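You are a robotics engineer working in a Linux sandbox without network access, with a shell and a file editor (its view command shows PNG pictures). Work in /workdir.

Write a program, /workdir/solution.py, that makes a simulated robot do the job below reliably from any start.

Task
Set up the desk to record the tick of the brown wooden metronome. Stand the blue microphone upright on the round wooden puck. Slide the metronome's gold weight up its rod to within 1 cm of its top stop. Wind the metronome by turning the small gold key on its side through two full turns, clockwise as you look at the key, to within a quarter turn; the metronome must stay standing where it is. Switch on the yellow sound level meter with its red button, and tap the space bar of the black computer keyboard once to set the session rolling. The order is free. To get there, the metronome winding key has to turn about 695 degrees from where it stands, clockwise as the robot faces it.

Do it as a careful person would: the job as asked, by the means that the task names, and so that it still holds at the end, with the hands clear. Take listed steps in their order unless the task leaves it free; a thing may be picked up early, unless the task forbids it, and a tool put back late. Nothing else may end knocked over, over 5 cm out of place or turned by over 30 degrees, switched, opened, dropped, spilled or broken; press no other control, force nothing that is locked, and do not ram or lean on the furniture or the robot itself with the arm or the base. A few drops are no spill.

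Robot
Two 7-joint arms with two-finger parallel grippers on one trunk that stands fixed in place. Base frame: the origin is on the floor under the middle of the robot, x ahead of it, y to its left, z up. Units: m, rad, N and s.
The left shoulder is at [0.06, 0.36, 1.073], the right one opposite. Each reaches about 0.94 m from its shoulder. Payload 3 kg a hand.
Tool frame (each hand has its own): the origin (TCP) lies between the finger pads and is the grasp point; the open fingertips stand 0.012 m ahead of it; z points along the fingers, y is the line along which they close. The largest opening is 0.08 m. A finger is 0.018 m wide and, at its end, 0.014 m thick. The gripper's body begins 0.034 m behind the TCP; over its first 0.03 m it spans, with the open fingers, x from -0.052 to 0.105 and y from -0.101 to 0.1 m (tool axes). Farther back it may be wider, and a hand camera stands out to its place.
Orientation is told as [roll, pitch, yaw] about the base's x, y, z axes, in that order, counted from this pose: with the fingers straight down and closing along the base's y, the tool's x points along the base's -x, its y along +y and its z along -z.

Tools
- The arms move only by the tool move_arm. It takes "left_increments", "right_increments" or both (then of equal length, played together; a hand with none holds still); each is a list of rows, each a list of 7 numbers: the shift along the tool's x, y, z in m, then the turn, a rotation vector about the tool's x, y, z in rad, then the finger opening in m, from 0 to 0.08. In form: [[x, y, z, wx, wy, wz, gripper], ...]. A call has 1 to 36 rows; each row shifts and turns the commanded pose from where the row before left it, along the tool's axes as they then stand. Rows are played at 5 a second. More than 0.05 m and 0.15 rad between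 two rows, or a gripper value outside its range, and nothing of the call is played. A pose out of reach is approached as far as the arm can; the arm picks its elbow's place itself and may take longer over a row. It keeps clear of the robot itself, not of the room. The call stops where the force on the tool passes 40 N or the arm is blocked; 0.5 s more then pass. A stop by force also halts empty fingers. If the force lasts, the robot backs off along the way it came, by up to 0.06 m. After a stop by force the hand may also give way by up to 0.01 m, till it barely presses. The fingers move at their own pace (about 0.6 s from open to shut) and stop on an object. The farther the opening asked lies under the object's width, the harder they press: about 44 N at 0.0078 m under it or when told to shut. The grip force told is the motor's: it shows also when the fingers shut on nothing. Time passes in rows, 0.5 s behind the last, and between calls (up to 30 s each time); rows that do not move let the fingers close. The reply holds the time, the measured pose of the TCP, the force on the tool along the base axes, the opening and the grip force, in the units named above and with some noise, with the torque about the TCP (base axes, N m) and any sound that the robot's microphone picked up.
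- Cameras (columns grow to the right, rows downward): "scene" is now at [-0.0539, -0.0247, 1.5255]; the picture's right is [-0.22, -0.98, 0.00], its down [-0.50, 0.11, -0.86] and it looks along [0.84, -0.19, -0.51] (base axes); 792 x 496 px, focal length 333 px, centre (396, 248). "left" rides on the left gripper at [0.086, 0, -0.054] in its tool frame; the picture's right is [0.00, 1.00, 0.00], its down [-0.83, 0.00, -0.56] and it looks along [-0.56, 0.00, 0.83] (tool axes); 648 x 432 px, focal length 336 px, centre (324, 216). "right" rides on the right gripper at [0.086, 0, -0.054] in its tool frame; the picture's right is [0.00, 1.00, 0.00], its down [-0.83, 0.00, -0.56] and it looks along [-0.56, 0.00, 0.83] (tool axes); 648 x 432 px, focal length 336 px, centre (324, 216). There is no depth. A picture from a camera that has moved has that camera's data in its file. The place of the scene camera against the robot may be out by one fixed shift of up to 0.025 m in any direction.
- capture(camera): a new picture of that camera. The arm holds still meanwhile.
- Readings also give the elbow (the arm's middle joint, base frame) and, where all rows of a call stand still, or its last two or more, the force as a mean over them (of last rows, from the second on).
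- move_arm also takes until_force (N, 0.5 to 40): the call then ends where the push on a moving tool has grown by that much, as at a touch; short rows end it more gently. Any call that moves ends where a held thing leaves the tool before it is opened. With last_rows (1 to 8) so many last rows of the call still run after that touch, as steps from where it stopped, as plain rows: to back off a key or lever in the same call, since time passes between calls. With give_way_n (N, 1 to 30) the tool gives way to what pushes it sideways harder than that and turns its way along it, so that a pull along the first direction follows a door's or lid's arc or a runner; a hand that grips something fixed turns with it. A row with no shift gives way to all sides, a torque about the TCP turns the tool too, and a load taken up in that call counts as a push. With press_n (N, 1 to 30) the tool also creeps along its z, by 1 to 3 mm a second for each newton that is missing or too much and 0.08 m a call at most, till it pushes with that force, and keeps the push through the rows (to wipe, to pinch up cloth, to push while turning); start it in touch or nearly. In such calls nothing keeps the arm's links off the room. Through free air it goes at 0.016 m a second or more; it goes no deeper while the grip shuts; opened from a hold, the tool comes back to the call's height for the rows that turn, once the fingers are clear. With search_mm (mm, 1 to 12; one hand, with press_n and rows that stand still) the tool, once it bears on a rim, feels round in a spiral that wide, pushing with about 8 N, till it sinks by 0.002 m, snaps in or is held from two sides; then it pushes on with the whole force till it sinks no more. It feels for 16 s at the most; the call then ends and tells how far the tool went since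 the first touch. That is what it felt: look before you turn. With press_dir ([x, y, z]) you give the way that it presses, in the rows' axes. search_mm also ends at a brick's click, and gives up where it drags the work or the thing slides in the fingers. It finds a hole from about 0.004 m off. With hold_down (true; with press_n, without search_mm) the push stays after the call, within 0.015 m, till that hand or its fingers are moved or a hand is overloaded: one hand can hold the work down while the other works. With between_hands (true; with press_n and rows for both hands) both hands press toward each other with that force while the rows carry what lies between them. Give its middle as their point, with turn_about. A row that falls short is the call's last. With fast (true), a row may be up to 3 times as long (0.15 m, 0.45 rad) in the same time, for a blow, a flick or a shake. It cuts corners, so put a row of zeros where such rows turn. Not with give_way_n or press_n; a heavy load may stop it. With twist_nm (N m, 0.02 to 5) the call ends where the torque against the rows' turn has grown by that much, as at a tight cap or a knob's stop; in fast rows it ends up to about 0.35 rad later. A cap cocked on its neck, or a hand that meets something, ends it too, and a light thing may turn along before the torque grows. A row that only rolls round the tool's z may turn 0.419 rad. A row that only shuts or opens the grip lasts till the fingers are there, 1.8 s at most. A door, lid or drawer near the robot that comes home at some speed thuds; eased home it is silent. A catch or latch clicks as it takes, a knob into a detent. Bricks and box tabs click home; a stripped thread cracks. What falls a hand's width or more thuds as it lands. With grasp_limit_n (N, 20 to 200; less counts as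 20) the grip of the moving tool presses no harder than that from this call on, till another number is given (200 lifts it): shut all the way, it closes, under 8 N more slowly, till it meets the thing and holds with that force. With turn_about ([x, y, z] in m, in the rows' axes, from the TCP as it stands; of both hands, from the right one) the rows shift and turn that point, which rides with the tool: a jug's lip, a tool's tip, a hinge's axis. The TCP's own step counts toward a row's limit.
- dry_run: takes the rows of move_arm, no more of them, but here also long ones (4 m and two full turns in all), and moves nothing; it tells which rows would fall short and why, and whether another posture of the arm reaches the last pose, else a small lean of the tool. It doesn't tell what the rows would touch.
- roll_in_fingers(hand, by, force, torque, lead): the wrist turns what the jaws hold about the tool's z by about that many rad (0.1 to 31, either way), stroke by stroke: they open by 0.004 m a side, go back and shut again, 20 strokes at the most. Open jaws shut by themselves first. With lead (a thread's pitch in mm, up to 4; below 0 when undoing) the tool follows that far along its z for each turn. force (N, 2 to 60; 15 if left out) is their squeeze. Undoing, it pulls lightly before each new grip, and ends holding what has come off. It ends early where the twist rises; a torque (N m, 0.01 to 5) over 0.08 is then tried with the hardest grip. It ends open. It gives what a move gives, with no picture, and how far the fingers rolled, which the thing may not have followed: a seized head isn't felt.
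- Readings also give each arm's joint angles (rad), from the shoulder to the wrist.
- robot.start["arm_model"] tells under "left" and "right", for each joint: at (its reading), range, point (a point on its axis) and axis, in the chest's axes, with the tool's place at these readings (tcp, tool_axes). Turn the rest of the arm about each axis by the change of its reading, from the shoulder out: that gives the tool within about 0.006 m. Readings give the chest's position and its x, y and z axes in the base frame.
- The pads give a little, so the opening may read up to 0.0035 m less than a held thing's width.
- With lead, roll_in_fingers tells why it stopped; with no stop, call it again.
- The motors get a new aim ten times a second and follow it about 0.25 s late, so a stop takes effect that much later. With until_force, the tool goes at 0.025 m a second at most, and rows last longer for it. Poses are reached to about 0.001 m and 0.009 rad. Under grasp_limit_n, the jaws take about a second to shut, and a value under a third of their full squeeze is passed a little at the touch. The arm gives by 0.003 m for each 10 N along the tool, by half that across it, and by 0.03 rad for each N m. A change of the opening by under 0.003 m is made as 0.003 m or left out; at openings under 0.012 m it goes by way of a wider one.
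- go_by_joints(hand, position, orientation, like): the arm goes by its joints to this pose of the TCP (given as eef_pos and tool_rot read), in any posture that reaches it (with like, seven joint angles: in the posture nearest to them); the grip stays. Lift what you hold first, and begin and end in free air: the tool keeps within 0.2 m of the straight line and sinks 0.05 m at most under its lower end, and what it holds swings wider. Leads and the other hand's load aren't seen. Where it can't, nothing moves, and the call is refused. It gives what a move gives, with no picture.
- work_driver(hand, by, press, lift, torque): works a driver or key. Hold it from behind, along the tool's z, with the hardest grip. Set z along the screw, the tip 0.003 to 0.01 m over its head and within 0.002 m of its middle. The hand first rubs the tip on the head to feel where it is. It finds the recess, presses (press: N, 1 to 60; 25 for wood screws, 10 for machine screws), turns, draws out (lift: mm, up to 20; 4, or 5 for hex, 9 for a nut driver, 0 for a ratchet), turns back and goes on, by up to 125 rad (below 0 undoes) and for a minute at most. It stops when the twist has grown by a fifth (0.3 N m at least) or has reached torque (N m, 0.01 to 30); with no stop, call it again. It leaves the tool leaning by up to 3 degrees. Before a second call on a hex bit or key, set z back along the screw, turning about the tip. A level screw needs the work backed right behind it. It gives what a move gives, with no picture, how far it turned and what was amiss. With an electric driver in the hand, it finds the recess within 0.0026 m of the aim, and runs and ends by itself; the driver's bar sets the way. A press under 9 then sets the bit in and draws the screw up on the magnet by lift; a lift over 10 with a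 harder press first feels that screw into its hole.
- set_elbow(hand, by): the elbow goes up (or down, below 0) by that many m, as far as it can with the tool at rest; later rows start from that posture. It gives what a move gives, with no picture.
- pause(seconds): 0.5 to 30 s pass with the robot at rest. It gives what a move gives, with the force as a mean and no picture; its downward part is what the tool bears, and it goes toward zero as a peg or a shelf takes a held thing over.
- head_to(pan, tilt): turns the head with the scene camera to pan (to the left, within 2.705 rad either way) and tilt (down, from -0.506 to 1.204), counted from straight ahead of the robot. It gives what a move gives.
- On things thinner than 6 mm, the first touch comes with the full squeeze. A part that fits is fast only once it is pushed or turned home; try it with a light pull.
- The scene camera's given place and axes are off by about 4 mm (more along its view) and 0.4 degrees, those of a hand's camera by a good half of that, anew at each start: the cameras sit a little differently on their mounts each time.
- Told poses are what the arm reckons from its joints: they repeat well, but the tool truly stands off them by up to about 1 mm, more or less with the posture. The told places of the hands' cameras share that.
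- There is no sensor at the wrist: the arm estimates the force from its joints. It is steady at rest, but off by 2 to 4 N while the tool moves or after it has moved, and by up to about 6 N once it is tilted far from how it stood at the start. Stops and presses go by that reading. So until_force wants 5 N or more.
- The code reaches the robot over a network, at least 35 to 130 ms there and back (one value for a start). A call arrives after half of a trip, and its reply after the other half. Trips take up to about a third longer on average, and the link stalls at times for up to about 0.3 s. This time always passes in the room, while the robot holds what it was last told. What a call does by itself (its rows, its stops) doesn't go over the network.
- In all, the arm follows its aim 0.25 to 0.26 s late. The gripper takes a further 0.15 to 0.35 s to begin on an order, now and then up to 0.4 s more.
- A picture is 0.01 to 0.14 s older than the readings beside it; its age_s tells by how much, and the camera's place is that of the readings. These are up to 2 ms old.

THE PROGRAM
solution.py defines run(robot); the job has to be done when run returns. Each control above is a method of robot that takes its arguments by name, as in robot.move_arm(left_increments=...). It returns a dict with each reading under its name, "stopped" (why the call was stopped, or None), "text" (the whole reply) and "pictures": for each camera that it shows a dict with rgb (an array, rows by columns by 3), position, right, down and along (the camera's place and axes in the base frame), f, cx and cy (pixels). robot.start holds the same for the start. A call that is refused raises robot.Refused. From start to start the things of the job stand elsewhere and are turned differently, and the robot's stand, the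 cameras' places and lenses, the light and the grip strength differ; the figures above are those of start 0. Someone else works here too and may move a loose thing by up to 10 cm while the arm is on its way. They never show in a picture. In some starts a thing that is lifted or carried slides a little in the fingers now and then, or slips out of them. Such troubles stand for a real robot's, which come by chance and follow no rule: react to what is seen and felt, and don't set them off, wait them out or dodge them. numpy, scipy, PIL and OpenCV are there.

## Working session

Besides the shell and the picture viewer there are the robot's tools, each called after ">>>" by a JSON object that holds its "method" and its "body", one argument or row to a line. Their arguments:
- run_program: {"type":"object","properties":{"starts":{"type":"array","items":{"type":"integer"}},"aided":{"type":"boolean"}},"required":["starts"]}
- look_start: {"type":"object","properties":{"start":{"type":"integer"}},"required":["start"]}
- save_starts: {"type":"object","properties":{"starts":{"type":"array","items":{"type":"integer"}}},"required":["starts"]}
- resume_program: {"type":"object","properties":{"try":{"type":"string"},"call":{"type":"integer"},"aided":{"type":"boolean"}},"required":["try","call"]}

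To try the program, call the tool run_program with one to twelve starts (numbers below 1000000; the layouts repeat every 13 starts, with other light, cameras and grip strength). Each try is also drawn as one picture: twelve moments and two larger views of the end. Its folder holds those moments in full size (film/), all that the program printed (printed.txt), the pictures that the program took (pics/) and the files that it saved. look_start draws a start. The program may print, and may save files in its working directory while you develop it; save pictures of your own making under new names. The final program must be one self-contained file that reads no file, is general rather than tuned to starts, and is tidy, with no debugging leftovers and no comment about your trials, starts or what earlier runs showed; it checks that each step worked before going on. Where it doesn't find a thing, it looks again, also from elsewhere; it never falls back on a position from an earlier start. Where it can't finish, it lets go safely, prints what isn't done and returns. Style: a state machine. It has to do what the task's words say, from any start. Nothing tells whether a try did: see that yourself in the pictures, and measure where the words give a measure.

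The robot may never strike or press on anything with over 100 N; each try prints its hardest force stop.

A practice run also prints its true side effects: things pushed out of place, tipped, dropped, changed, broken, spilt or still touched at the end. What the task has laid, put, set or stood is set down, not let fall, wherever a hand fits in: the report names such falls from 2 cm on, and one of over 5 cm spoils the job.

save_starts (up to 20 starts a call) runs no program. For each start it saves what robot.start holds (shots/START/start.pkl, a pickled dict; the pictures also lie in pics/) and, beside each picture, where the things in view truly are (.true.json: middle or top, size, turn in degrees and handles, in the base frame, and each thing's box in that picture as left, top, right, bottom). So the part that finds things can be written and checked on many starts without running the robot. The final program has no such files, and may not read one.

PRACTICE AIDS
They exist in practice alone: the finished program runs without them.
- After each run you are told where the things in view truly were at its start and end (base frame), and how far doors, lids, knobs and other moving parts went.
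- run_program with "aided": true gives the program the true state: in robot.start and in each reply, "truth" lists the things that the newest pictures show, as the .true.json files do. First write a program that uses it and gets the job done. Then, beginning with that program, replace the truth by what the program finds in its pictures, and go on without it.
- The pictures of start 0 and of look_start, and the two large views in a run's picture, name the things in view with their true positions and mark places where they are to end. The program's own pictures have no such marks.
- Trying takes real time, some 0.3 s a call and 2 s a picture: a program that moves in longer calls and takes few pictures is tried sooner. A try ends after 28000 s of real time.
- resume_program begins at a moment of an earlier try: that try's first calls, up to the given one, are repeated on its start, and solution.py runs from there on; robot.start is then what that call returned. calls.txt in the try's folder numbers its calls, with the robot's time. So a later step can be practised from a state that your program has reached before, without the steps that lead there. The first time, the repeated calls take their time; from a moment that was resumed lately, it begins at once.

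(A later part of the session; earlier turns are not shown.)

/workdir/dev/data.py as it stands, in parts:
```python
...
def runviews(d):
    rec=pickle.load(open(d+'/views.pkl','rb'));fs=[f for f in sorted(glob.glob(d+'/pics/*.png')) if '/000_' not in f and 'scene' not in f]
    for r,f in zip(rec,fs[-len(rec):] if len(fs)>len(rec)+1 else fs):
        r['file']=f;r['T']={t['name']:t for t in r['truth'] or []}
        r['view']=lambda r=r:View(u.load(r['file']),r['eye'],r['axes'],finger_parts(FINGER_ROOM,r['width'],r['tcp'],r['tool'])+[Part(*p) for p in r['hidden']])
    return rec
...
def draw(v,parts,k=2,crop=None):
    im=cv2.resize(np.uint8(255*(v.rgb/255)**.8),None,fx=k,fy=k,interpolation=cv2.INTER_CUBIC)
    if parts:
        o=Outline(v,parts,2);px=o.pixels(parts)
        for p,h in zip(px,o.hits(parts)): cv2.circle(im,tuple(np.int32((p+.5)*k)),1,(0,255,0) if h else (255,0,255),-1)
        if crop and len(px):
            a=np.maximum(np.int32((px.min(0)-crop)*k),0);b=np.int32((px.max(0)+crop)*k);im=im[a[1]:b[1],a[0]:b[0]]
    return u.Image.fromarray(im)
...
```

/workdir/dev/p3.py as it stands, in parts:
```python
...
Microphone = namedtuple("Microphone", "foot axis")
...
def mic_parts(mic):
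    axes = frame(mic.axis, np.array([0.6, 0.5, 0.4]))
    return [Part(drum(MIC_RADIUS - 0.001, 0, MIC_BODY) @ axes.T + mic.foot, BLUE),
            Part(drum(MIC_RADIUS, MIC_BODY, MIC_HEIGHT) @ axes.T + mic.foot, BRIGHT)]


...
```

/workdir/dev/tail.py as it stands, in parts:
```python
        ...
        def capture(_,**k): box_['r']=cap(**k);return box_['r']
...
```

```bash
cd /workdir/dev && cat p5.py
```

```text
# ----------------------------------------------------------------------- job

RIGHT_HOME, LEFT_HOME = (0.52, -0.27, 1.14), (0.55, 0.32, 1.13)
RIGHT_LOOKOUTS = (RIGHT_HOME, (0.58, -0.17, 1.15), (0.48, -0.38, 1.17), (0.66, -0.25, 1.12))
LEFT_LOOKOUTS = ((0.6, 0.22, 1.13), (0.52, 0.35, 1.15), (0.66, 0.06, 1.13), (0.66, 0.42, 1.13))
LEFT_SHOULDER = np.array([0.06, 0.36, 1.073])

BUTTON_FORCES, BAR_FORCES = (7.0, 15.0, 28.0), (7.0, 10.0, 15.0)
LIT = 1.15
WEIGHT_OPENING, KEY_OPENING, FETCH_OPENING = 0.034, 0.012, 0.062
WINDING, LAST_ROLL = np.radians(705), np.radians(140)
LEVEL_HAND_JOINTS = (-0.85, 1.0, 0.7, 2.5, 2.75, 1.55, -0.6)
MIC_GRIP_HEIGHT = MIC_HEIGHT - 0.021
CARRY_LEVEL = DESK + PUCK_HEIGHT + 0.015
MOST_STEPS = 30


def lean_to_reach(points):
    """The least lean of the left hand that keeps its wrist within reach of these points."""
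    for lean in np.radians(np.arange(10, 46, 2)):
        sine, cosine = np.sin(lean), np.cos(lean)
        if all(np.hypot(span(p, LEFT_SHOULDER) - 0.207 * sine - 0.088 * cosine,
                        p[2] - LEFT_SHOULDER[2] + 0.207 * cosine - 0.088 * sine) < 0.685 for p in points):
            break
    return lean


def outward(point):
    return bearing(point - LEFT_SHOULDER)


def way_round(keyboard, start, end):
    """The corners by which a microphone gets from start to end without passing over the keyboard."""
    def inside(point):
        local = turn(UP, -keyboard[3]) @ (point - keyboard[:3])
        return all(low - MIC_RADIUS < v < high + MIC_RADIUS for v, (low, high) in zip(local, KEYBOARD_EXTENT))

    if not any(inside(point) for point in np.linspace(start, end, 40)):
        return []
    (_, far), sides = KEYBOARD_EXTENT
    corners = place(keyboard, box((far + 0.04,), np.add(sides, (-0.04, 0.04)), (0,)))
    return [min(corners, key=lambda corner: span(corner, start))]


class Job:
    """The state machine. Each state is a method that does one step, checks it and
    names the next state of its task, or None when the task is done. After a
    setback the hands are cleared and the task begins again at its first state."""

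    TASKS = (("switching on the level meter", "approach_meter", 3),
             ("raising the metronome's weight", "approach_weight", 3),
             ("winding the metronome", "approach_key", 4),
             ("standing the microphone on the puck", "approach_microphone", 7),
             ("tapping the space bar", "approach_space_bar", 3))

    def __init__(self, robot):
        self.robot = robot
        self.right = Hand(robot, "right", RIGHT_HOME, RIGHT_LOOKOUTS)
        self.left = Hand(robot, "left", LEFT_HOME, LEFT_LOOKOUTS)
        self.meter = self.metronome = self.puck = self.keyboard = self.mic = None
        self.button_forces, self.bar_forces = list(BUTTON_FORCES), list(BAR_FORCES)
        self.swing = self.height = 0.0
        self.roll, self.wound, self.wing = 0.0, 0.0, None
        self.level_station = None
        self.let_go = None  # the method that frees a hand from what it is at

    def run(self):
        undone = [name for name, first, attempts in self.TASKS
                  if not any(self.attempt(name, first) for _ in range(attempts))]
        if not any(self.attempt("clearing the hands", None) for _ in range(2)):
            undone.append("clearing the hands")
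        print("Not done: " + "; ".join(undone) if undone else "The desk is set up.")

    def attempt(self, name, state):
        try:
            self.clear_hands()
            for _ in range(MOST_STEPS):
                if state is None:
                    return True
                state = getattr(self, state)()
            raise Setback("it makes no headway")
        except (Setback, self.robot.Refused) as trouble:
            print(f"Setback in {name}: {trouble}")
            return False

    def clear_hands(self):
        if self.let_go:
            self.let_go()
            self.let_go = None
        self.left.retreat()
        self.right.retreat()

    # The level meter: the near edge of the shut, leaning fingertips presses the button.

    def meter_pose(self, offset):
        axes = leaning(0.0, np.radians(30), 1)
        return self.meter[:3] + offset - axes @ [-0.009, 0, 0.012], axes

    def look_at_meter(self):
        """From close above, place the meter anew; tells whether its display is lit."""
        for _ in range(3):
            self.right.opening = WIDE
            self.right.go(*self.meter_pose([-0.02, 0, 0.09]))
            view = self.right.look()
            expected, self.meter = self.meter, sighted(find_meter(view), "level meter")
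            if span(expected, self.meter) < 0.015:
                return display_glow(view, self.meter) > LIT
        raise Setback("the meter does not stay in its place")

    def approach_meter(self):
        hand = self.right
        self.meter = hand.search(find_meter, "level meter")
        hand.travel((hand.home, turn(UP, 1.6) @ DOWN), self.meter_pose([-0.12, 0, 0.26]),
                    self.meter_pose([-0.02, 0, 0.09]))
        return None if self.look_at_meter() else "press_button"

    def press_button(self):
        need(self.button_forces, "the red button does not give")
        self.right.opening = 0.0
        self.right.go(*self.meter_pose([0, 0, 0.014]), step=0.012)
        self.right.press(0.024, self.button_forces.pop(0))
        return None if self.look_at_meter() else "press_button"

    # The weight: pinched from the front and lifted along its rod.

    def weight_pose(self, back, height):
        axes = leaning(self.metronome[3] - np.pi / 2, np.radians(64), 1)
        point = turn(Y, self.swing) @ (height * UP) + ROD_PIVOT + [0, 0.008, 0.006]
        return place(self.metronome, point) - back * axes[:, 2], axes

    def weight_lookout(self, back, lean):
        axes = leaning(self.metronome[3] - np.radians(65), lean, 1)
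        return place(self.metronome, ROD_PIVOT + 0.115 * UP) - back * axes[:, 2], axes

    def look_at_weight(self):
        """Place the metronome and its weight anew; tells whether the weight is up."""
        for _ in range(3):
            self.right.go(*self.weight_lookout(0.085, np.radians(76)), step=0.02)
            expected = self.metronome
            self.metronome, self.swing, self.height = sighted(find_weight(self.right.look(), expected), "weight")
            if span(expected, self.metronome) < 0.008:
                return self.height > WEIGHT_TOP_STOP - 0.007
        raise Setback("the metronome does not stay in its place")

    def approach_weight(self):
        hand = self.right
        self.metronome = hand.search(find_metronome, "metronome")
        hand.opening = WEIGHT_OPENING
        hand.travel(self.weight_lookout(0.2, np.radians(40)), self.weight_lookout(0.085, np.radians(76)))
        return None if self.look_at_weight() else "raise_weight"

    def raise_weight(self):
        hand = self.right
        hand.go(*self.weight_pose(0.035, self.height), step=0.02)
        self.let_go = self.leave_weight
        hand.go(*self.weight_pose(0.0, self.height), step=0.008, until_force=10)
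        hand.grip(0.0, grasp_limit_n=20)
        need(0.012 < hand.width < 0.024, "the fingers missed the weight")
        hand.go(*self.weight_pose(0.0, WEIGHT_TOP_STOP - 0.002), step=0.004)
        self.leave_weight()
        need(self.look_at_weight(), "the weight is not at the top")

    def leave_weight(self):
        self.right.grip(WEIGHT_OPENING)
        self.let_go = None
        self.right.back_off(0.035)

    # The key: the level hand takes its wing, rolls, lets go and rolls back, stroke by stroke.

    def key_pose(self, back, roll):
        axes = turn(UP, self.metronome[3]) @ turn(X, roll) @ frame(X, UP)
        return place(self.metronome, KEY_AXIS - back * X), axes

    def roll_to(self, back, roll):
        rolls = np.linspace(self.roll, roll, int(abs(roll - self.roll) / 2) + 2)[1:]
        self.roll = roll
        self.right.follow([self.key_pose(back, r) for r in rolls])

    def approach_key(self):
        hand = self.right
        self.metronome = hand.search(find_metronome, "metronome")
        hand.opening, self.roll = KEY_OPENING, 0.0
        hand.travel((np.array([0.43, -0.33, 1.02]), DOWN))
        position, axes = self.key_pose(0.19, 0.0)
        self.level_station = position + 0.06 * UP, axes
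        self.let_go = self.leave_key
        hand.change_posture(*self.level_station, LEVEL_HAND_JOINTS)
        hand.go(self.key_pose(0.14, 0.0)[0] + 0.03 * UP, axes)
        self.metronome, _ = sighted(find_key([hand.look()], self.metronome), "key")
        hand.go(*self.key_pose(0.125, 0.0), step=0.01, until_force=15)
        return "measure_key"

    def measure_key(self):
        views = []
        for roll in np.radians([35, -45]):
            self.roll_to(0.122, roll)
            views.append(self.right.look())
        self.metronome, wing = sighted(find_key(views, self.metronome), "key")
        if self.wing is not None:
            self.wound += wrap(wing - self.wing, np.pi)
        self.wing = wing
        return "turn_key" if self.wound < WINDING - np.radians(25) else None

    def turn_key(self):
        hand = self.right
        first = wrap(self.wing - np.pi / 2 + np.radians(25), np.pi) - np.radians(25)
        stroke = min(LAST_ROLL - first, WINDING - self.wound)
        self.roll_to(0.108, first)
        hand.go(*self.key_pose(0.085, first), step=0.006, until_force=10)
        hand.grip(0.0, grasp_limit_n=20)
        need(0.002 < hand.width < 0.006, "the fingers missed the key")
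        try:
            self.roll_to(0.085, first + stroke)
        finally:
            halfway = self.key_pose(0.0, first + stroke / 2)[1]
            rolled = stroke / 2 + Rotation.from_matrix(halfway.T @ hand.axes).as_rotvec()[2]
            self.wound, self.wing, self.roll = self.wound + rolled, self.wing + rolled, first + rolled
        hand.grip(KEY_OPENING)
        hand.go(*self.key_pose(0.122, self.roll), step=0.012)
        return "measure_key"

    def leave_key(self):
        hand = self.right
        if hand.opening != KEY_OPENING:
            hand.grip(KEY_OPENING)
        if hand.axes[2, 2] > -0.5:
            hand.go(hand.tcp - 0.04 * hand.axes[:, 2], step=0.012)
            hand.go(*self.level_station)
        hand.change_posture(*hand.stations[-1], hand.usual_joints)

    # The microphone: taken by its head, carried low and set down by touch.

    def look_for_microphone(self, view):
        return find_microphone(view, self.puck)

    def microphone_placed(self):
        return self.mic.axis[2] > 0.5 and span(self.mic.foot, self.puck) < 0.025

    def approach_microphone(self):
        hand = self.left
        self.keyboard = hand.search(find_keyboard, "keyboard")
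        self.puck = hand.search(find_puck, "puck")
        self.mic = hand.search(self.look_for_microphone, "microphone")
        return None if self.microphone_placed() else "aim_at_microphone"

    def microphone_stayed(self):
        expected, self.mic = self.mic, sighted(self.look_for_microphone(self.left.look()), "microphone")
        return span(middle_of(expected), middle_of(self.mic)) < 0.012 and expected.axis @ self.mic.axis > 0.95

    def aim_at_microphone(self):
        middle = middle_of(self.mic)
        self.left.opening = WIDE
        self.left.go(middle - 0.09 * heading(outward(middle)) + 0.145 * UP, leaning(outward(middle), 0.17, -1),
                     step=0.02)
        if not self.microphone_stayed():
            return "aim_at_microphone"
        if self.mic.axis[2] > 0.5:
            return "grasp_microphone"
        ready = self.ready_place()
        near = span(self.mic.foot, ready.foot) < 0.04 and self.mic.axis @ ready.axis > 0.9
        return "raise_microphone" if near else "fetch_microphone"

    def grasp_pose(self, back, up):
        grip = self.mic.foot + MIC_GRIP_HEIGHT * UP
        lean = lean_to_reach([grip, self.puck + (MIC_GRIP_HEIGHT + 0.015) * UP])
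        axes = leaning(outward(grip), lean, -1)
        return grip - back * axes[:, 2] + up * UP, axes

    def grasp_microphone(self):
        hand = self.left
        hand.go(*self.grasp_pose(0.045, 0.015), step=0.02)
        if not self.microphone_stayed():
            return "aim_at_microphone"
        self.let_go = self.put_microphone_down
        hand.go(*self.grasp_pose(0.0, 0.0), step=0.008, until_force=10)
        need(self.microphone_stayed(), "the microphone is not between the fingers")
        self.take_microphone()
        self.move_upright(self.mic.foot)
        return "carry_microphone"

    def take_microphone(self):
        hand = self.left
        hand.grip(0.0)
        need(abs(hand.width - 2 * MIC_RADIUS) < 0.006, "the fingers missed the microphone")
        self.mic = self.mic._replace(foot=hand.tcp - self.mic.axis * ((hand.tcp - self.mic.foot) @ self.mic.axis))

    def move_microphone(self, goal, across):
        """Take the held microphone to a goal, with the fingers closing along across."""
        hand = self.left
        foot, axis = hand.axes.T @ (self.mic.foot - hand.tcp), hand.axes.T @ self.mic.axis
        axes = frame(goal.axis, across) @ frame(axis, Y).T
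        try:
            hand.go(goal.foot - axes @ foot, axes, step=0.012, swing=0.08)
        finally:
            self.mic = Microphone(hand.tcp + hand.axes @ foot, hand.axes @ axis)
        need(hand.width > MIC_RADIUS, "the microphone slipped from the fingers")

    def move_upright(self, spot):
        """Bring the held microphone to hang upright over a spot, and see how it then sits."""
        hand = self.left
        self.move_microphone(standing(spot[:2], CARRY_LEVEL), heading(outward(spot) + np.pi / 2))
        self.mic = sighted(find_held_microphone(hand.look(), self.mic, hand.tcp, hand.axes), "held microphone")

    def carry_microphone(self):
        for corner in way_round(self.keyboard, self.mic.foot, self.puck):
            self.move_upright(corner)
        if span(self.mic.foot, self.puck) > 0.11:
            self.move_upright(self.puck + 0.1 * heading(bearing(self.mic.foot - self.puck)))
        return "centre_microphone"

    def centre_microphone(self):
        if self.mic.foot[2] < CARRY_LEVEL - 0.005:
            self.move_upright(self.mic.foot)
        puck = find_puck(self.left.look(mic_parts(self.mic)))
        self.puck = self.right.search(find_puck, "puck") if puck is None else puck
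        if span(self.puck, self.mic.foot) < 0.008 and self.mic.axis[2] > np.cos(0.06):
            return "set_microphone"
        self.move_upright(self.puck)
        return "centre_microphone"

    def put_microphone_down(self):
        """Lower the microphone, if it is held, until it touches what is under it; let go and back off."""
        hand = self.left
        if hand.opening == 0 and hand.width > MIC_RADIUS:
            hand.feel(hand.tcp - (self.mic.foot[2] - DESK + 0.012) * UP, 0.002, 6)
        hand.grip(FETCH_OPENING if self.mic.axis[2] < 0.5 else WIDE)
        self.let_go = None
        hand.stations = [(hand.tcp - 0.09 * hand.axes[:, 2] + 0.08 * UP, hand.axes)]
        hand.back_off(0.05)

    def set_microphone(self):
        self.put_microphone_down()
        self.left.retreat()
        return "approach_microphone"

    # A fallen microphone is laid on the free desk beside the keyboard, where the hand can swing it upright.

    def ready_place(self):
        foot = place(self.keyboard, [0.06, KEYBOARD_EXTENT[1][1] + 0.24, 0])
        return Microphone(np.append(foot[:2], DESK + MIC_RADIUS), heading(self.keyboard[3] - np.pi / 2))

    def take_lying_microphone(self, grip, axes):
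        hand = self.left
        hand.opening = FETCH_OPENING
        hand.follow([(grip - back * axes[:, 2] + up * UP, axes) for back, up in ((0.08, 0.06), (0.06, 0.0))])
        self.let_go = self.put_microphone_down
        hand.feel(grip, 0.008, 8)
        self.take_microphone()
        self.move_microphone(self.mic._replace(foot=self.mic.foot + 0.04 * UP), hand.axes[:, 1])

    def fetch_microphone(self):
        hand, middle, ready = self.left, middle_of(self.mic), self.ready_place()
        fingers = leaning(outward(middle), lean_to_reach([middle]), -1)[:, 2]
        self.take_lying_microphone(middle, frame(fingers, -np.copysign(1, self.mic.axis[0]) * self.mic.axis))
        side = np.sign(hand.axes[:, 1] @ np.cross(UP, self.mic.axis))
        self.move_microphone(ready._replace(foot=ready.foot + 0.04 * UP), side * np.cross(UP, ready.axis))
        self.put_microphone_down()
        hand.retreat()
        self.mic = ready
        return "aim_at_microphone"

    def raise_microphone(self):
        grip = self.mic.foot + MIC_GRIP_HEIGHT * self.mic.axis
        self.take_lying_microphone(grip, leaning(bearing(-self.mic.axis), np.radians(35), 1))
        self.move_upright(grip)
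        return "carry_microphone"

    # The space bar: the far edge of the shut fingertips comes down on its middle.

    def bar_pose(self, back, height):
        return place(self.keyboard, [-0.006 - back, 0, 0.012 + height]), turn(UP, self.keyboard[3]) @ DOWN

    def approach_space_bar(self):
        hand = self.left
        self.keyboard = hand.search(find_keyboard, "keyboard")
        hand.travel(self.bar_pose(0.0, 0.25), self.bar_pose(-0.02, 0.13))
        expected, self.keyboard = self.keyboard, sighted(find_keyboard(hand.look()), "keyboard")
        need(span(expected, self.keyboard) < 0.008, "the keyboard is not where it was")
        return "tap_space_bar"

    def tap_space_bar(self):
        hand = self.left
        need(self.bar_forces, "the space bar does not give")
        hand.opening = 0.0
        hand.go(*self.bar_pose(0.0, 0.012), step=0.015)
        need(hand.press(0.022, self.bar_forces.pop(0)), "the space bar gave no click")


def run(robot):
    Job(robot).run()
```

```bash
cd /workdir/dev && cat tail.py topple.py sl.sh t20.py ev.py data.py; ls ../runs | tail -20
```

```text
# ---- dev logging
import pickle as _pk, time as _tm
DBG={};_L=[None];_REC=[];_ST=['']
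np.set_printoptions(precision=4,suppress=True,linewidth=220)
def _log(*a): print(*a,file=_L[0],flush=True)
_T={};FALLBACK=False
def _flat(n,r): return np.r_[r[0],r[1:]] if n in('find_key','find_weight') else np.r_[r.foot+r.axis*.0755,r.axis] if 'microphone' in n else np.array(r)
def _true(n,a):
    if not _T: return None
    g=lambda k,f='centre':np.array(_T[k][f],float)
    try:
        if n in('find_metronome','find_key','find_weight'):
            ax=g('metronome winding key','axis');M=np.r_[g('metronome winding key','pivot')+0.06*ax-[0,0,.03],bearing(ax)]
            if n=='find_metronome': return M
            if n=='find_key': return M,np.radians(_T['metronome winding key']['now'])
            return M,-np.radians(_T['metronome rod']['now']),_T['metronome weight']['now']+WEIGHT_TOP_STOP-.075
        if n=='find_meter': return np.r_[g('level meter power button','handles')[0],0]
        if n=='find_keyboard': return np.r_[g('space bar','handles')[0],-0.016]
        if n=='find_puck': return g('record rest puck')+[0,0,.01]
        if 'microphone' in n and _T['ribbon microphone']['tilt']<8: return Microphone(g('ribbon microphone')-[0,0,.0755],UP)
    except KeyError: pass
def _wrapf(name):
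    f=globals()[name]
    def g(*a):
        DBG.clear();t=_tm.process_time();r=f(*a)
        _log('   FIND',name,r,{k:np.round(v,3).tolist() for k,v in DBG.items()},round(_tm.process_time()-t,1))
        t=_true(name,a)
        if t is not None:
            e=None if r is None else (_flat(name,r)-_flat(name,t))*1e3
            if e is not None and name=='find_key': e[-1]=wrap(e[-1]/1e3,np.pi)*1e3
            bad=e is None or np.abs(e[:3]).max()>(3 if name in('find_key','find_weight') else 9) or (name=='find_key' and abs(e[-1])>200) or (name=='find_weight' and abs(e[-1])>3)
            _log('   ERR',name,None if e is None else e.round(1),'BAD' if bad else '')
            if bad and FALLBACK: r=t
        _REC[-1]['finds'].append((name,[tuple(x) if isinstance(x,tuple) else x for x in a[1:]],tuple(r) if isinstance(r,tuple) else r));_pk.dump(_REC,open('views.pkl','wb'));return r
    globals()[name]=g
for _n in [n for n in list(globals()) if n.startswith('find_') and '_on_' not in n or n=='display_glow']: _wrapf(_n)
_note=Hand.note;_look=Hand.look
def _n2(s,r):
    h=s.side
    _log(' t',r['t'],h,r[h+'_eef_pos'],r[h+'_tool_rot'],'F',r[h+'_force'],'w',r[h+'_gripper_width'],'q',np.round(r[h+'_joint angles'],2).tolist(),r['stopped'] or '',[x for x in r['text'].split('\n') if not x.startswith(('left_','right_','t:','chest','head')) and 'allow a turn' not in x] if r['t'] else '')
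    return _note(s,r)
def _l2(s,hidden=()):
    cap=s.robot.capture;box_={}
    class P:
        def capture(_,**k): box_['r']=cap(**k);return box_['r']
    rb=s.robot;s.robot=P()
    try: v=_look(s,hidden)
    finally: s.robot=rb
    tr=box_['r'].get('truth');_T.update({x['name']:x for x in tr or []})
    _REC.append(dict(side=s.side,state=_ST[0],eye=v.eye,axes=v.axes,f=v.f,tcp=s.tcp,tool=s.axes,width=s.width,hidden=[tuple(p) for p in hidden],truth=tr,finds=[]))
    _log('  LOOK',len(_REC)-1,s.side,round(s.mount_share,2),[(x['name'][-10:],x['centre'],x.get('now',x.get('tilt'))) for x in tr or [] if any(k in x['name'] for k in (('weight','winding','power') if s.side=='right' else ('ribbon','puck','space')))])
    return v
Hand.note=_n2;Hand.look=_l2
def _wraps(name):
    f=getattr(Job,name)
    def g(s):
        _ST[0]=name;_log('STATE',name,'wound',round(np.degrees(s.wound),1))
        try: return f(s)
        except Exception as e: _log('   !!',repr(e));raise
    setattr(Job,name,g)
for _n in [n for n in vars(Job) if n.startswith(('approach_','press_','raise_','measure_','turn_','aim_','grasp_m','carry_','centre_','set_','tap_','leave_','clear_','lift_','right_','fetch_','put_'))]: _wraps(_n)
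_run=run
def run(robot):
    _L[0]=open('log.txt','w');_run(robot)

Job.TASKS=Job.TASKS[3:4]
_jr=Job.run
def _topple(s):
    h=s.left;s.clear_hands();h.go(h.lookouts[0]);h.look()
    m=_T['ribbon microphone'];c=np.array(m['centre']);k=round(c[0]*1000)
    d=heading(np.radians(DIRS[k]))
    ax=leaning(outward(c),lean_to_reach([c+0.06*UP+0.05*d,c+0.06*UP-0.05*d]),-1);h.opening=0.0
    a=c-0.05*d+0.075*UP
    h.go(a+0.08*UP,ax);h.go(a,ax,step=0.02);h.go(a+0.085*d,ax,step=0.008);h.go(h.tcp+0.08*UP);h.retreat();s.robot.pause(seconds=3)
    _jr(s)
Job.run=_topple
#!/bin/sh
# sl.sh RUN pattern count : compact log
grep -A$3 -m1 "$2" /workdir/runs/$1/log.txt | grep -v "ERR.*[0-9. ]\] $" | sed -E "s/np.float64//g; s/([0-9]\.[0-9]{3})[0-9]+/\1/g; s/array//g; s/Microphone//; s/, \(' rest puck.*//; s/ +/ /g; s/ \[\]$//" | cut -c1-${4:-190}
from data import *
ims=[]
fs=sorted(glob.glob('/workdir/runs/011_start7/film/*'))
for f in fs[4:7]:
    im=u.Image.open(f);print(im.size);w,h=im.size;ims.append(im.crop((int(w*.2),0,int(w*.6),int(h*.5))).resize((518,346)))
for run,ks in (('011_start7',(4,5,8,9)),('011_start0',(4,5))):
  rec=runviews('/workdir/runs/'+run)
  for k in ks:
    r=rec[k];res=r['finds'][-1][2];ims.append(draw(r['view'](),mic_parts(Microphone(*res)) if res else None,1).resize((518,346)))
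sheet(ims,3)
from data import *
import sys,time
src=open('tail.py').read();exec(src[src.index('def _flat'):src.index('def _wrapf')])
def cases(name,runs):
    for d in runs:
        rec=runviews(d);T={}
        for i,r in enumerate(rec):
            T.update(r['T'])
            for n,a,res in r['finds']:
                if n==name:
                    a=[Microphone(*x) if isinstance(x,tuple) and len(x)==2 else x for x in a]
                    v=r['view']()
                    if n=='find_key': v=[rec[i-1]['view'](),v] if r['state']=='measure_key' else [v]
                    yield d,r,dict(T),v,a,res
if __name__=='__main__':
    name=sys.argv[1];runs=sorted(x for p in sys.argv[2:] for x in glob.glob('/workdir/runs/'+p) if os.path.exists(x+'/views.pkl'))
    for d,r,T,v,a,res in cases(name,runs):
        globals()['_T']=T;DBG.clear();t0=time.time();out=globals()[name](v,*a);t=_true(name,a)
        if t is None: t=res if not (isinstance(res,tuple) and 'micro' in name) else Microphone(*res)
        e=None if out is None or t is None else (_flat(name,out)-_flat(name,t))*1e3
        if e is not None and name=='find_key': e[-1]=np.degrees(wrap(e[-1]/1e3,np.pi))
        print(d[14:],r['file'][-13:-4],r['state'][:12],'None' if out is None else e if e is None else e.round(1),{k:np.round(x,2).tolist() for k,x in DBG.items()},round(time.time()-t0,1))
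import sys;sys.path.insert(0,'/workdir/dev')
import pickle,json,glob,os,u,numpy as np
exec(''.join(open(f).read() for f in sorted(glob.glob('/workdir/dev/p[0-9].py'))))
DBG={}
CA=frame([-0.5624,0,0.8269],[0,1,0]);CAMP=np.array([0.0855,0,-0.0538])
def toolof(pic):
    R=np.c_[pic['right'],pic['down'],pic['along']]@CA.T
    return pic['position']-R@CAMP,R
MC='/workdir/dev/mounts.pkl';MOUNT=pickle.load(open(MC,'rb')) if os.path.exists(MC) else {}
def mount(s,h,d=None):
    if (s,h) not in MOUNT:
        pic=u.load((d or f'/workdir/shots/{s}/pics')+f'/000_{h}.png');MOUNT[s,h]=measure_mount(pic,CAMP,CA,0.0799)
        pickle.dump(MOUNT,open(MC,'wb'))
    return MOUNT[s,h]
def view(f,s,w=0.08,cal=True):
    pic=u.load(f);h='left' if 'left' in f else 'right'
    m=mount(s,h,None if os.path.exists(f'/workdir/shots/{s}') else os.path.dirname(f))[0];t,R=toolof(pic)
    return View(pic,t+R@m[0],R@m[1],finger_parts(FINGER_ROOM,w,t,R))
def runviews(d):
    rec=pickle.load(open(d+'/views.pkl','rb'));fs=[f for f in sorted(glob.glob(d+'/pics/*.png')) if '/000_' not in f and 'scene' not in f]
    for r,f in zip(rec,fs[-len(rec):] if len(fs)>len(rec)+1 else fs):
        r['file']=f;r['T']={t['name']:t for t in r['truth'] or []}
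        r['view']=lambda r=r:View(u.load(r['file']),r['eye'],r['axes'],finger_parts(FINGER_ROOM,r['width'],r['tcp'],r['tool'])+[Part(*p) for p in r['hidden']])
    return rec
def shot(s,h,cal=True): return view(f'/workdir/shots/{s}/pics/000_{h}.png',s,cal=cal)
def truth(s):
    T={}
    for k in (s%13,s%13+13,s%13+26):
      for f in glob.glob(f'/workdir/shots/{k}/pics/*.true.json'):
        for t in json.load(open(f))['things']: T[t['name']]=t
    T['M']=np.array(T['metronome winding key']['pivot'])+[0.06,0,-0.03];T['M']=np.r_[T['M'],0]
    return T
def draw(v,parts,k=2,crop=None):
    im=cv2.resize(np.uint8(255*(v.rgb/255)**.8),None,fx=k,fy=k,interpolation=cv2.INTER_CUBIC)
    if parts:
        o=Outline(v,parts,2);px=o.pixels(parts)
        for p,h in zip(px,o.hits(parts)): cv2.circle(im,tuple(np.int32((p+.5)*k)),1,(0,255,0) if h else (255,0,255),-1)
        if crop and len(px):
            a=np.maximum(np.int32((px.min(0)-crop)*k),0);b=np.int32((px.max(0)+crop)*k);im=im[a[1]:b[1],a[0]:b[0]]
    return u.Image.fromarray(im)
def sheet(ims,cols,out='/workdir/v/a.png'):
    w=max(i.width for i in ims);h=max(i.height for i in ims);M=u.Image.new('RGB',(w*cols,h*-(-len(ims)//cols)))
    for k,i in enumerate(ims): M.paste(i,(k%cols*w,k//cols*h))
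    M.save(out)
def rect(v,x0,x1,y0,y1,z,k,grid=0.01,lab=0.02):
    xs=np.arange(x1,x0,-1e-3/k);ys=np.arange(y1,y0,-1e-3/k);G=np.stack(np.broadcast_arrays(xs[:,None],ys[None],z),-1)
    im=u.Image.fromarray(np.uint8(255*(v.read(v.project(G))/255).clip(0,1)**.7));d=u.ImageDraw.Draw(im)
    if grid:
      for x in np.arange(np.ceil(x0/grid),x1/grid)*grid:
        for y in np.arange(np.ceil(y0/grid),y1/grid)*grid:
            a,b=(y1-y)*1e3*k,(x1-x)*1e3*k;d.point([(a,b),(a+1,b),(a,b+1),(a+1,b+1)],fill=(0,255,255))
      for x in np.arange(np.ceil(x0/lab),x1/lab)*lab: d.text((0,(x1-x)*1e3*k-5),f'{x:.2f}',fill=(0,255,255))
      for y in np.arange(np.ceil(y0/lab),y1/lab)*lab: d.text(((y1-y)*1e3*k-10,0),f'{y:.2f}',fill=(0,255,255))
    return im
006_start3
006_start4
006_start5
006_start6
006_start7
006_start8
006_start9
008_start0
009_start1
009_start15
009_start24
009_start32
009_start7
009_start8
010_start1
010_start2
010_start5
011_start0
011_start11
011_start7
```

```bash
cd /workdir/runs/011_start7 && ls; cat calls.txt | cut -c1-220 | sed -n 1,80p
```

```text
calls.txt
film
film.png
log.txt
pics
printed.txt
solution.py
views.pkl
1 2.4 s move_arm
2 3.6 s move_arm
3 5.2 s move_arm
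4 5.2 s capture
5 8.0 s move_arm
6 9.8 s move_arm
7 13.0 s move_arm
8 14.4 s move_arm
9 16.8 s move_arm
10 20.3 s pause
11 21.9 s move_arm
12 22.0 s capture
13 23.2 s capture
14 23.4 s capture
15 27.7 s move_arm
16 27.7 s capture
17 30.0 s move_arm
18 33.4 s move_arm
19 35.1 s move_arm
20 36.9 s move_arm
21 42.1 s move_arm
22 47.5 s move_arm
23 49.2 s move_arm
24 51.2 s move_arm
25 53.4 s move_arm
26 57.1 s move_arm
27 60.7 s move_arm
28 60.8 s capture
29 65.3 s move_arm
30 67.1 s move_arm
31 68.1 s move_arm
32 69.9 s move_arm
33 71.9 s move_arm
34 73.9 s move_arm
35 76.0 s move_arm
36 80.2 s move_arm
37 81.8 s move_arm
38 81.8 s capture
39 83.2 s capture
40 83.3 s capture
41 87.6 s move_arm
42 87.7 s capture
43 90.3 s move_arm
44 91.9 s move_arm
45 91.9 s capture
46 93.3 s capture
47 93.4 s capture
48 97.7 s move_arm
49 97.8 s capture
50 100.4 s move_arm
51 102.0 s move_arm
52 102.0 s capture
53 103.4 s capture
54 103.5 s capture
55 107.8 s move_arm
56 107.8 s capture
57 110.5 s move_arm
58 112.1 s move_arm
59 112.2 s capture
60 113.4 s capture
61 113.5 s capture
62 117.8 s move_arm
63 117.9 s capture
64 120.6 s move_arm
65 122.1 s move_arm
66 122.2 s capture
67 123.4 s capture
68 123.5 s capture
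69 127.8 s move_arm
70 127.9 s capture
71 130.5 s move_arm
72 132.2 s move_arm
73 132.3 s capture
74 133.6 s capture
75 133.7 s capture
76 138.0 s move_arm
77 138.1 s capture
78 140.8 s move_arm
```

```bash
cd /workdir/dev && ./sl.sh 011_start7 "STATE raise_micro" 16 260; echo; ./sl.sh 011_start0 "STATE raise_micro" 14 260;  echo; ./sl.sh 011_start11 "STATE raise_micro" 14 260
```

```text
STATE raise_microphone wound 0.0
 t 65.3 left [0.647, 0.397, 0.830] [0.002, 0.613, -1.609] F [0.0, -2.6, 0.0] w 0.062 q [0.55, 0.6, -0.52, 2.04, -0.54, 0.68, -1.06]
 t 67.1 left [0.648, 0.408, 0.816] [0.011, 0.612, -1.602] F [-0.9, -2.8, -0.7] w 0.062 q [0.53, 0.64, -0.52, 2.03, -0.55, 0.64, -1.05] stopped in row 4 (left hand): the force on the tool changed by as much as was asked; the commanded pose now lies on the row's
 t 68.1 left [0.648, 0.408, 0.815] [0.01, 0.611, -1.604] F [-0.3, -3.3, 0.1] w 0.045 q [0.53, 0.64, -0.51, 2.03, -0.54, 0.64, -1.05] stopped in row 1 (left hand): the force on the tool passed its limit at 40 N (the readings are from after the stop); the comman
 t 69.9 left [0.649, 0.407, 0.856] [0.01, 0.611, -1.606] F [1.0, -3.3, 0.8] w 0.0 q [0.54, 0.54, -0.52, 2.05, -0.56, 0.71, -1.09] ['stops so far: 1, the hardest at 40 N']
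 !! Setback('the microphone slipped from the fingers')
STATE clear_hands wound 0.0
STATE put_microphone_down wound 0.0
 t 71.9 left [0.649, 0.407, 0.856] [0.01, 0.611, -1.606] F [1.0, -3.3, 0.7] w 0.062 q [0.54, 0.54, -0.52, 2.05, -0.56, 0.71, -1.09] ['stops so far: 1, the hardest at 40 N']
 t 73.9 left [0.647, 0.379, 0.897] [0.01, 0.611, -1.606] F [1.7, -2.4, 2.1] w 0.062 q [0.58, 0.45, -0.51, 2.05, -0.55, 0.82, -1.09] ['stops so far: 1, the hardest at 40 N']
 t 76.0 left [0.646, 0.356, 1.009] [0.01, 0.611, -1.606] F [-1.7, -5.2, 1.4] w 0.062 q [0.63, 0.26, -0.5, 1.98, -0.56, 1.07, -1.16] ['stops so far: 1, the hardest at 40 N']
 t 80.2 left [0.550, 0.318, 1.130] [-0.004, 0.0, 0.002] F [-1.3, -0.8, -0.1] w 0.08 q [0.66, -0.24, -0.53, 2.14, -0.13, 1.21, 0.19] ['stops so far: 1, the hardest at 40 N']
STATE approach_microphone wound 0.0
 t 81.8 left [0.599, 0.219, 1.129] [0.004, -0.004, 0.002] F [-1.8, -1.8, 0.2] w 0.08 q [0.72, -0.01, -0.46, 1.93, -0.01, 1.22, 0.26] ['stops so far: 1, the hardest at 40 N']
 LOOK 6 left 0.83 [('microphone', [0.729, 0.409, 0.781], 90)
 FIND find_keyboard [ 0.588 0.182 0.79 -0.014] {'score': 0.784, 'change': [0.482, -0.244]} 1.2

STATE raise_microphone wound 0.0
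 t 69.5 left [0.699, 0.348, 0.829] [-0.002, 0.611, -1.613] F [0.0, -0.6, -0.1] w 0.061 q [-0.2, 0.72, 0.41, 1.74, -1.03, 1.1, -0.81]
 t 72.9 left [0.702, 0.381, 0.780] [-0.002, 0.611, -1.613] F [-0.9, 0.0, 0.9] w 0.061 q [-0.23, 0.82, 0.37, 1.71, -1.11, 1.03, -0.78]
 t 74.7 left [0.702, 0.381, 0.781] [0.0, 0.618, -1.611] F [-1.0, 0.0, 0.7] w 0.041 q [-0.22, 0.82, 0.37, 1.71, -1.11, 1.04, -0.78]
 t 76.5 left [0.701, 0.381, 0.821] [0.004, 0.612, -1.611] F [0.1, 1.8, -3.8] w 0.041 q [-0.24, 0.73, 0.39, 1.75, -1.07, 1.06, -0.82]
 t 83.8 left [0.701, 0.381, 0.925] [0.002, -0.95, 0.032] F [3.1, 4.0, -2.4] w 0.041 q [-1.34, 1.12, 1.31, 2.16, -2.44, 0.64, 1.51]
 LOOK 6 left 0.98 [('microphone', [0.704, 0.381, 0.871], 2)
 FIND find_held_microphone (foot=([0.707, 0.382, 0.792]), axis=([-0.053, -0.006, 0.998])) {'share': 0.46, 'values': [0.002, -0.001, -0.056]} 0.1
STATE carry_microphone wound 0.0
 t 87.2 left [0.802, 0.309, 0.927] [-0.009, -0.901, -0.06] F [2.7, 2.6, -1.1] w 0.041 q [-0.98, 1.21, 1.23, 1.78, -2.2, 0.58, 1.26]
 LOOK 7 left 0.98 [('microphone', [0.802, 0.309, 0.874], 1)
 FIND find_held_microphone (foot=([0.791, 0.309, 0.794]), axis=([ 0.064, -0.001, 0.997])) {'share': 0.521, 'values': [0.001, -0.001, 0.069]} 0.1
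 t 91.7 left [0.811, 0.129, 0.928] [-0.007, -0.962, -0.293] F [2.9, 3.8, -1.6] w 0.041 q [-0.66, 1.31, 1.23, 1.61, -2.26, 0.56, 1.21]

STATE raise_microphone wound 0.0
 t 66.2 left [0.698, 0.349, 0.829] [0.003, 0.618, -1.59] F [-0.1, -0.2, 0.0] w 0.062 q [-0.07, 0.7, 0.26, 1.74, -0.94, 1.05, -0.83]
 t 69.6 left [0.699, 0.383, 0.780] [0.003, 0.616, -1.59] F [-0.1, 1.0, 0.0] w 0.062 q [-0.09, 0.78, 0.21, 1.73, -1.0, 0.97, -0.8]
 t 71.6 left [0.699, 0.383, 0.781] [0.003, 0.616, -1.59] F [0.0, 0.8, 0.2] w 0.041 q [-0.09, 0.78, 0.21, 1.73, -1.0, 0.97, -0.8]
 t 73.4 left [0.698, 0.383, 0.821] [0.003, 0.611, -1.59] F [-0.4, 0.5, -3.3] w 0.041 q [-0.13, 0.7, 0.26, 1.76, -0.97, 1.01, -0.84]
 t 80.8 left [0.699, 0.382, 0.925] [0.01, -0.951, 0.024] F [-4.8, 0.1, -4.6] w 0.041 q [-1.35, 1.1, 1.3, 2.16, -2.44, 0.64, 1.52]
 LOOK 6 left 0.76 [('microphone', [0.701, 0.384, 0.872], 0)
 FIND find_held_microphone (foot=([0.697, 0.383, 0.792]), axis=([ 0.004, -0.005, 1. ])) {'share': 0.525, 'values': [0.002, -0.001, 0.0]} 0.1
STATE carry_microphone wound 0.0
 t 84.1 left [0.800, 0.309, 0.928] [0.005, -0.958, -0.068] F [-4.0, -0.3, -3.8] w 0.041 q [-0.99, 1.22, 1.23, 1.79, -2.32, 0.58, 1.35]
 LOOK 7 left 0.76 [('microphone', [0.802, 0.311, 0.875], 0)
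 FIND find_held_microphone (foot=([0.799, 0.31 , 0.795]), axis=([-0.004, -0.002, 1. ])) {'share': 0.555, 'values': [-0.0, -0.0, -0.002]} 0.1
 t 88.5 left [0.839, 0.122, 0.928] [-0.004, -0.955, -0.295] F [-4.5, -0.9, -4.9] w 0.041 q [-0.58, 1.35, 1.23, 1.47, -2.18, 0.55, 1.12]
```

```bash
cd /workdir/dev && grep -B8 -m1 "STATE raise_micro" ../runs/011_start7/log.txt | cut -c1-330; echo; grep -B8 -m1 "STATE raise_micro" ../runs/011_start0/log.txt | cut -c1-330; python3 - <<'E'
from data import *
rec=runviews('/workdir/runs/011_start7')
print(rec[5]['T']['ribbon microphone'])
print([ (k,v['centre'],v['size']) for k,v in rec[5]['T'].items()])
r=rec[5];res=r['finds'][-1][2]
draw(r['view'](),mic_parts(Microphone(*res)),2).save('/workdir/v/a.png')
E
```

```text
 t 49.2 left [0.6524, 0.4862, 0.7802] [-0.002, -0.173, 1.554] F [-0.6, -2.6, 0.2] w 0.0626 q [0.29, 0.7, -0.46, 2.0, 0.25, 0.49, 1.26]  []
 t 51.2 left [0.6523, 0.4777, 0.8293] [-0.002, -0.173, 1.554] F [0.0, -3.1, 0.4] w 0.0626 q [0.35, 0.6, -0.52, 2.03, 0.2, 0.56, 1.29]  []
 t 53.4 left [0.6524, 0.4706, 0.949] [-0.002, -0.173, 1.554] F [-0.7, -2.6, 0.4] w 0.0626 q [0.46, 0.36, -0.64, 2.02, 0.05, 0.79, 1.37]  []
 t 57.1 left [0.55, 0.32, 1.1302] [0.0, 0.0, 0.002] F [-2.4, -3.3, -0.7] w 0.08 q [0.59, -0.23, -0.47, 2.15, -0.11, 1.21, 0.17]  []
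STATE aim_at_microphone wound 0.0
 t 60.7 left [0.5655, 0.467, 0.9256] [0.0, -0.167, 0.207] F [-1.0, -2.3, -0.4] w 0.08 q [0.42, 0.1, -0.62, 2.45, 0.12, 0.45, -0.09]  []
  LOOK 5 left 0.83 [('microphone', [0.653, 0.485, 0.781], 90), (' rest puck', [0.77, 0.08, 0.77], 0), ('space bar', [0.588, 0.18, 0.784], -0.0)]
   FIND find_microphone Microphone(foot=array([0.6544, 0.5617, 0.781 ]), axis=array([-0.0399, -0.9992,  0.    ])) {'scores': [0.673, 0.695]} 0.3
STATE raise_microphone wound 0.0

 t 53.2 left [0.7036, 0.4355, 0.7818] [0.0, -0.1, -1.58] F [0.4, 0.9, -0.5] w 0.0616 q [-0.5, 0.78, 0.39, 1.78, -0.28, 0.66, -1.57]  []
 t 55.2 left [0.7039, 0.4409, 0.8311] [-0.002, -0.1, -1.58] F [0.3, 1.8, -1.4] w 0.0616 q [-0.53, 0.69, 0.42, 1.8, -0.25, 0.74, -1.59]  []
 t 57.7 left [0.7027, 0.4437, 0.9516] [-0.002, -0.1, -1.58] F [0.1, 0.7, -0.9] w 0.0616 q [-0.59, 0.48, 0.49, 1.78, -0.15, 0.95, -1.63]  []
 t 61.3 left [0.5495, 0.3206, 1.1293] [0.0, -0.002, -0.003] F [-0.5, 1.6, -1.0] w 0.0797 q [-0.47, -0.24, 0.5, 2.15, 0.12, 1.2, -0.02]  []
STATE aim_at_microphone wound 0.0
 t 64.7 left [0.6138, 0.4253, 0.9264] [-0.004, -0.167, 0.117] F [1.0, 0.0, -0.2] w 0.0797 q [-0.58, 0.2, 0.45, 2.31, -0.17, 0.49, 0.12]  []
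  LOOK 5 left 0.98 [('microphone', [0.703, 0.436, 0.781], 90), (' rest puck', [0.82, 0.03, 0.77], 0), ('space bar', [0.638, 0.13, 0.784], -0.0)]
   FIND find_microphone Microphone(foot=array([0.7067, 0.5116, 0.781 ]), axis=array([-0.0433, -0.9991,  0.    ])) {'scores': [0.725, 0.736]} 0.4
STATE raise_microphone wound 0.0
{'name': 'ribbon microphone', 'centre': [0.653, 0.485, 0.781], 'size': [0.042, 0.042, 0.151], 'yaw': 179.0, 'tilt': 90, 'foot_top_z': [0.758, 0.804]}Traceback (most recent call last):
  File "<stdin>", line 4, in <module>
KeyError: 'size'
```

View /workdir/v/a.png

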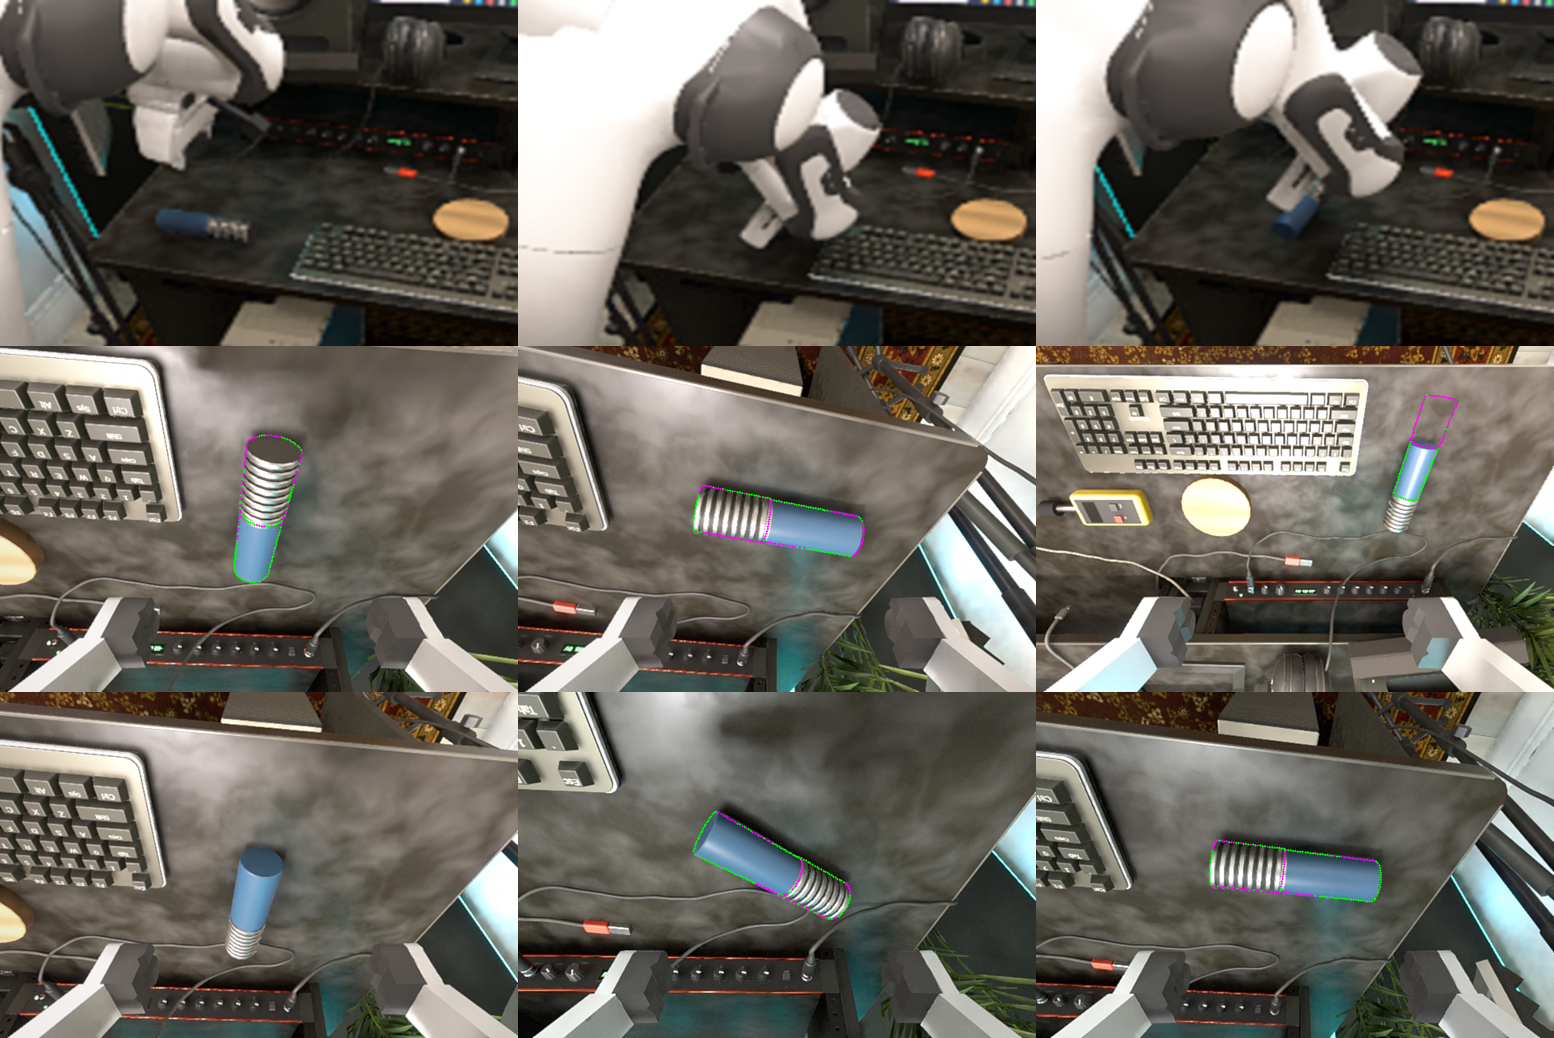

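```bash
cd /workdir && cat > solution.py <<'E'
def run(robot):
    for cam in ("left","scene"):
        r=robot.capture(camera=cam)
        print([ (t['name'],t['centre'],t.get('yaw')) for t in r['truth'] if 'ribbon' in t['name']])
    for k in range(3):
        r=robot.move_arm(left_increments=[[0,0,0.008,0,0,0,0.062]]*2+[[0,0,0,0,0,0,0.062]]*2,until_force=8)
        print(r['left_eef_pos'],r['left_force'],r['left_torque'],r['stopped'])
        r=robot.capture(camera='left')
        print([ (t['name'],t['centre'],t.get('yaw')) for t in r['truth'] if 'ribbon' in t['name']])
E
```

```text
(no output)
```

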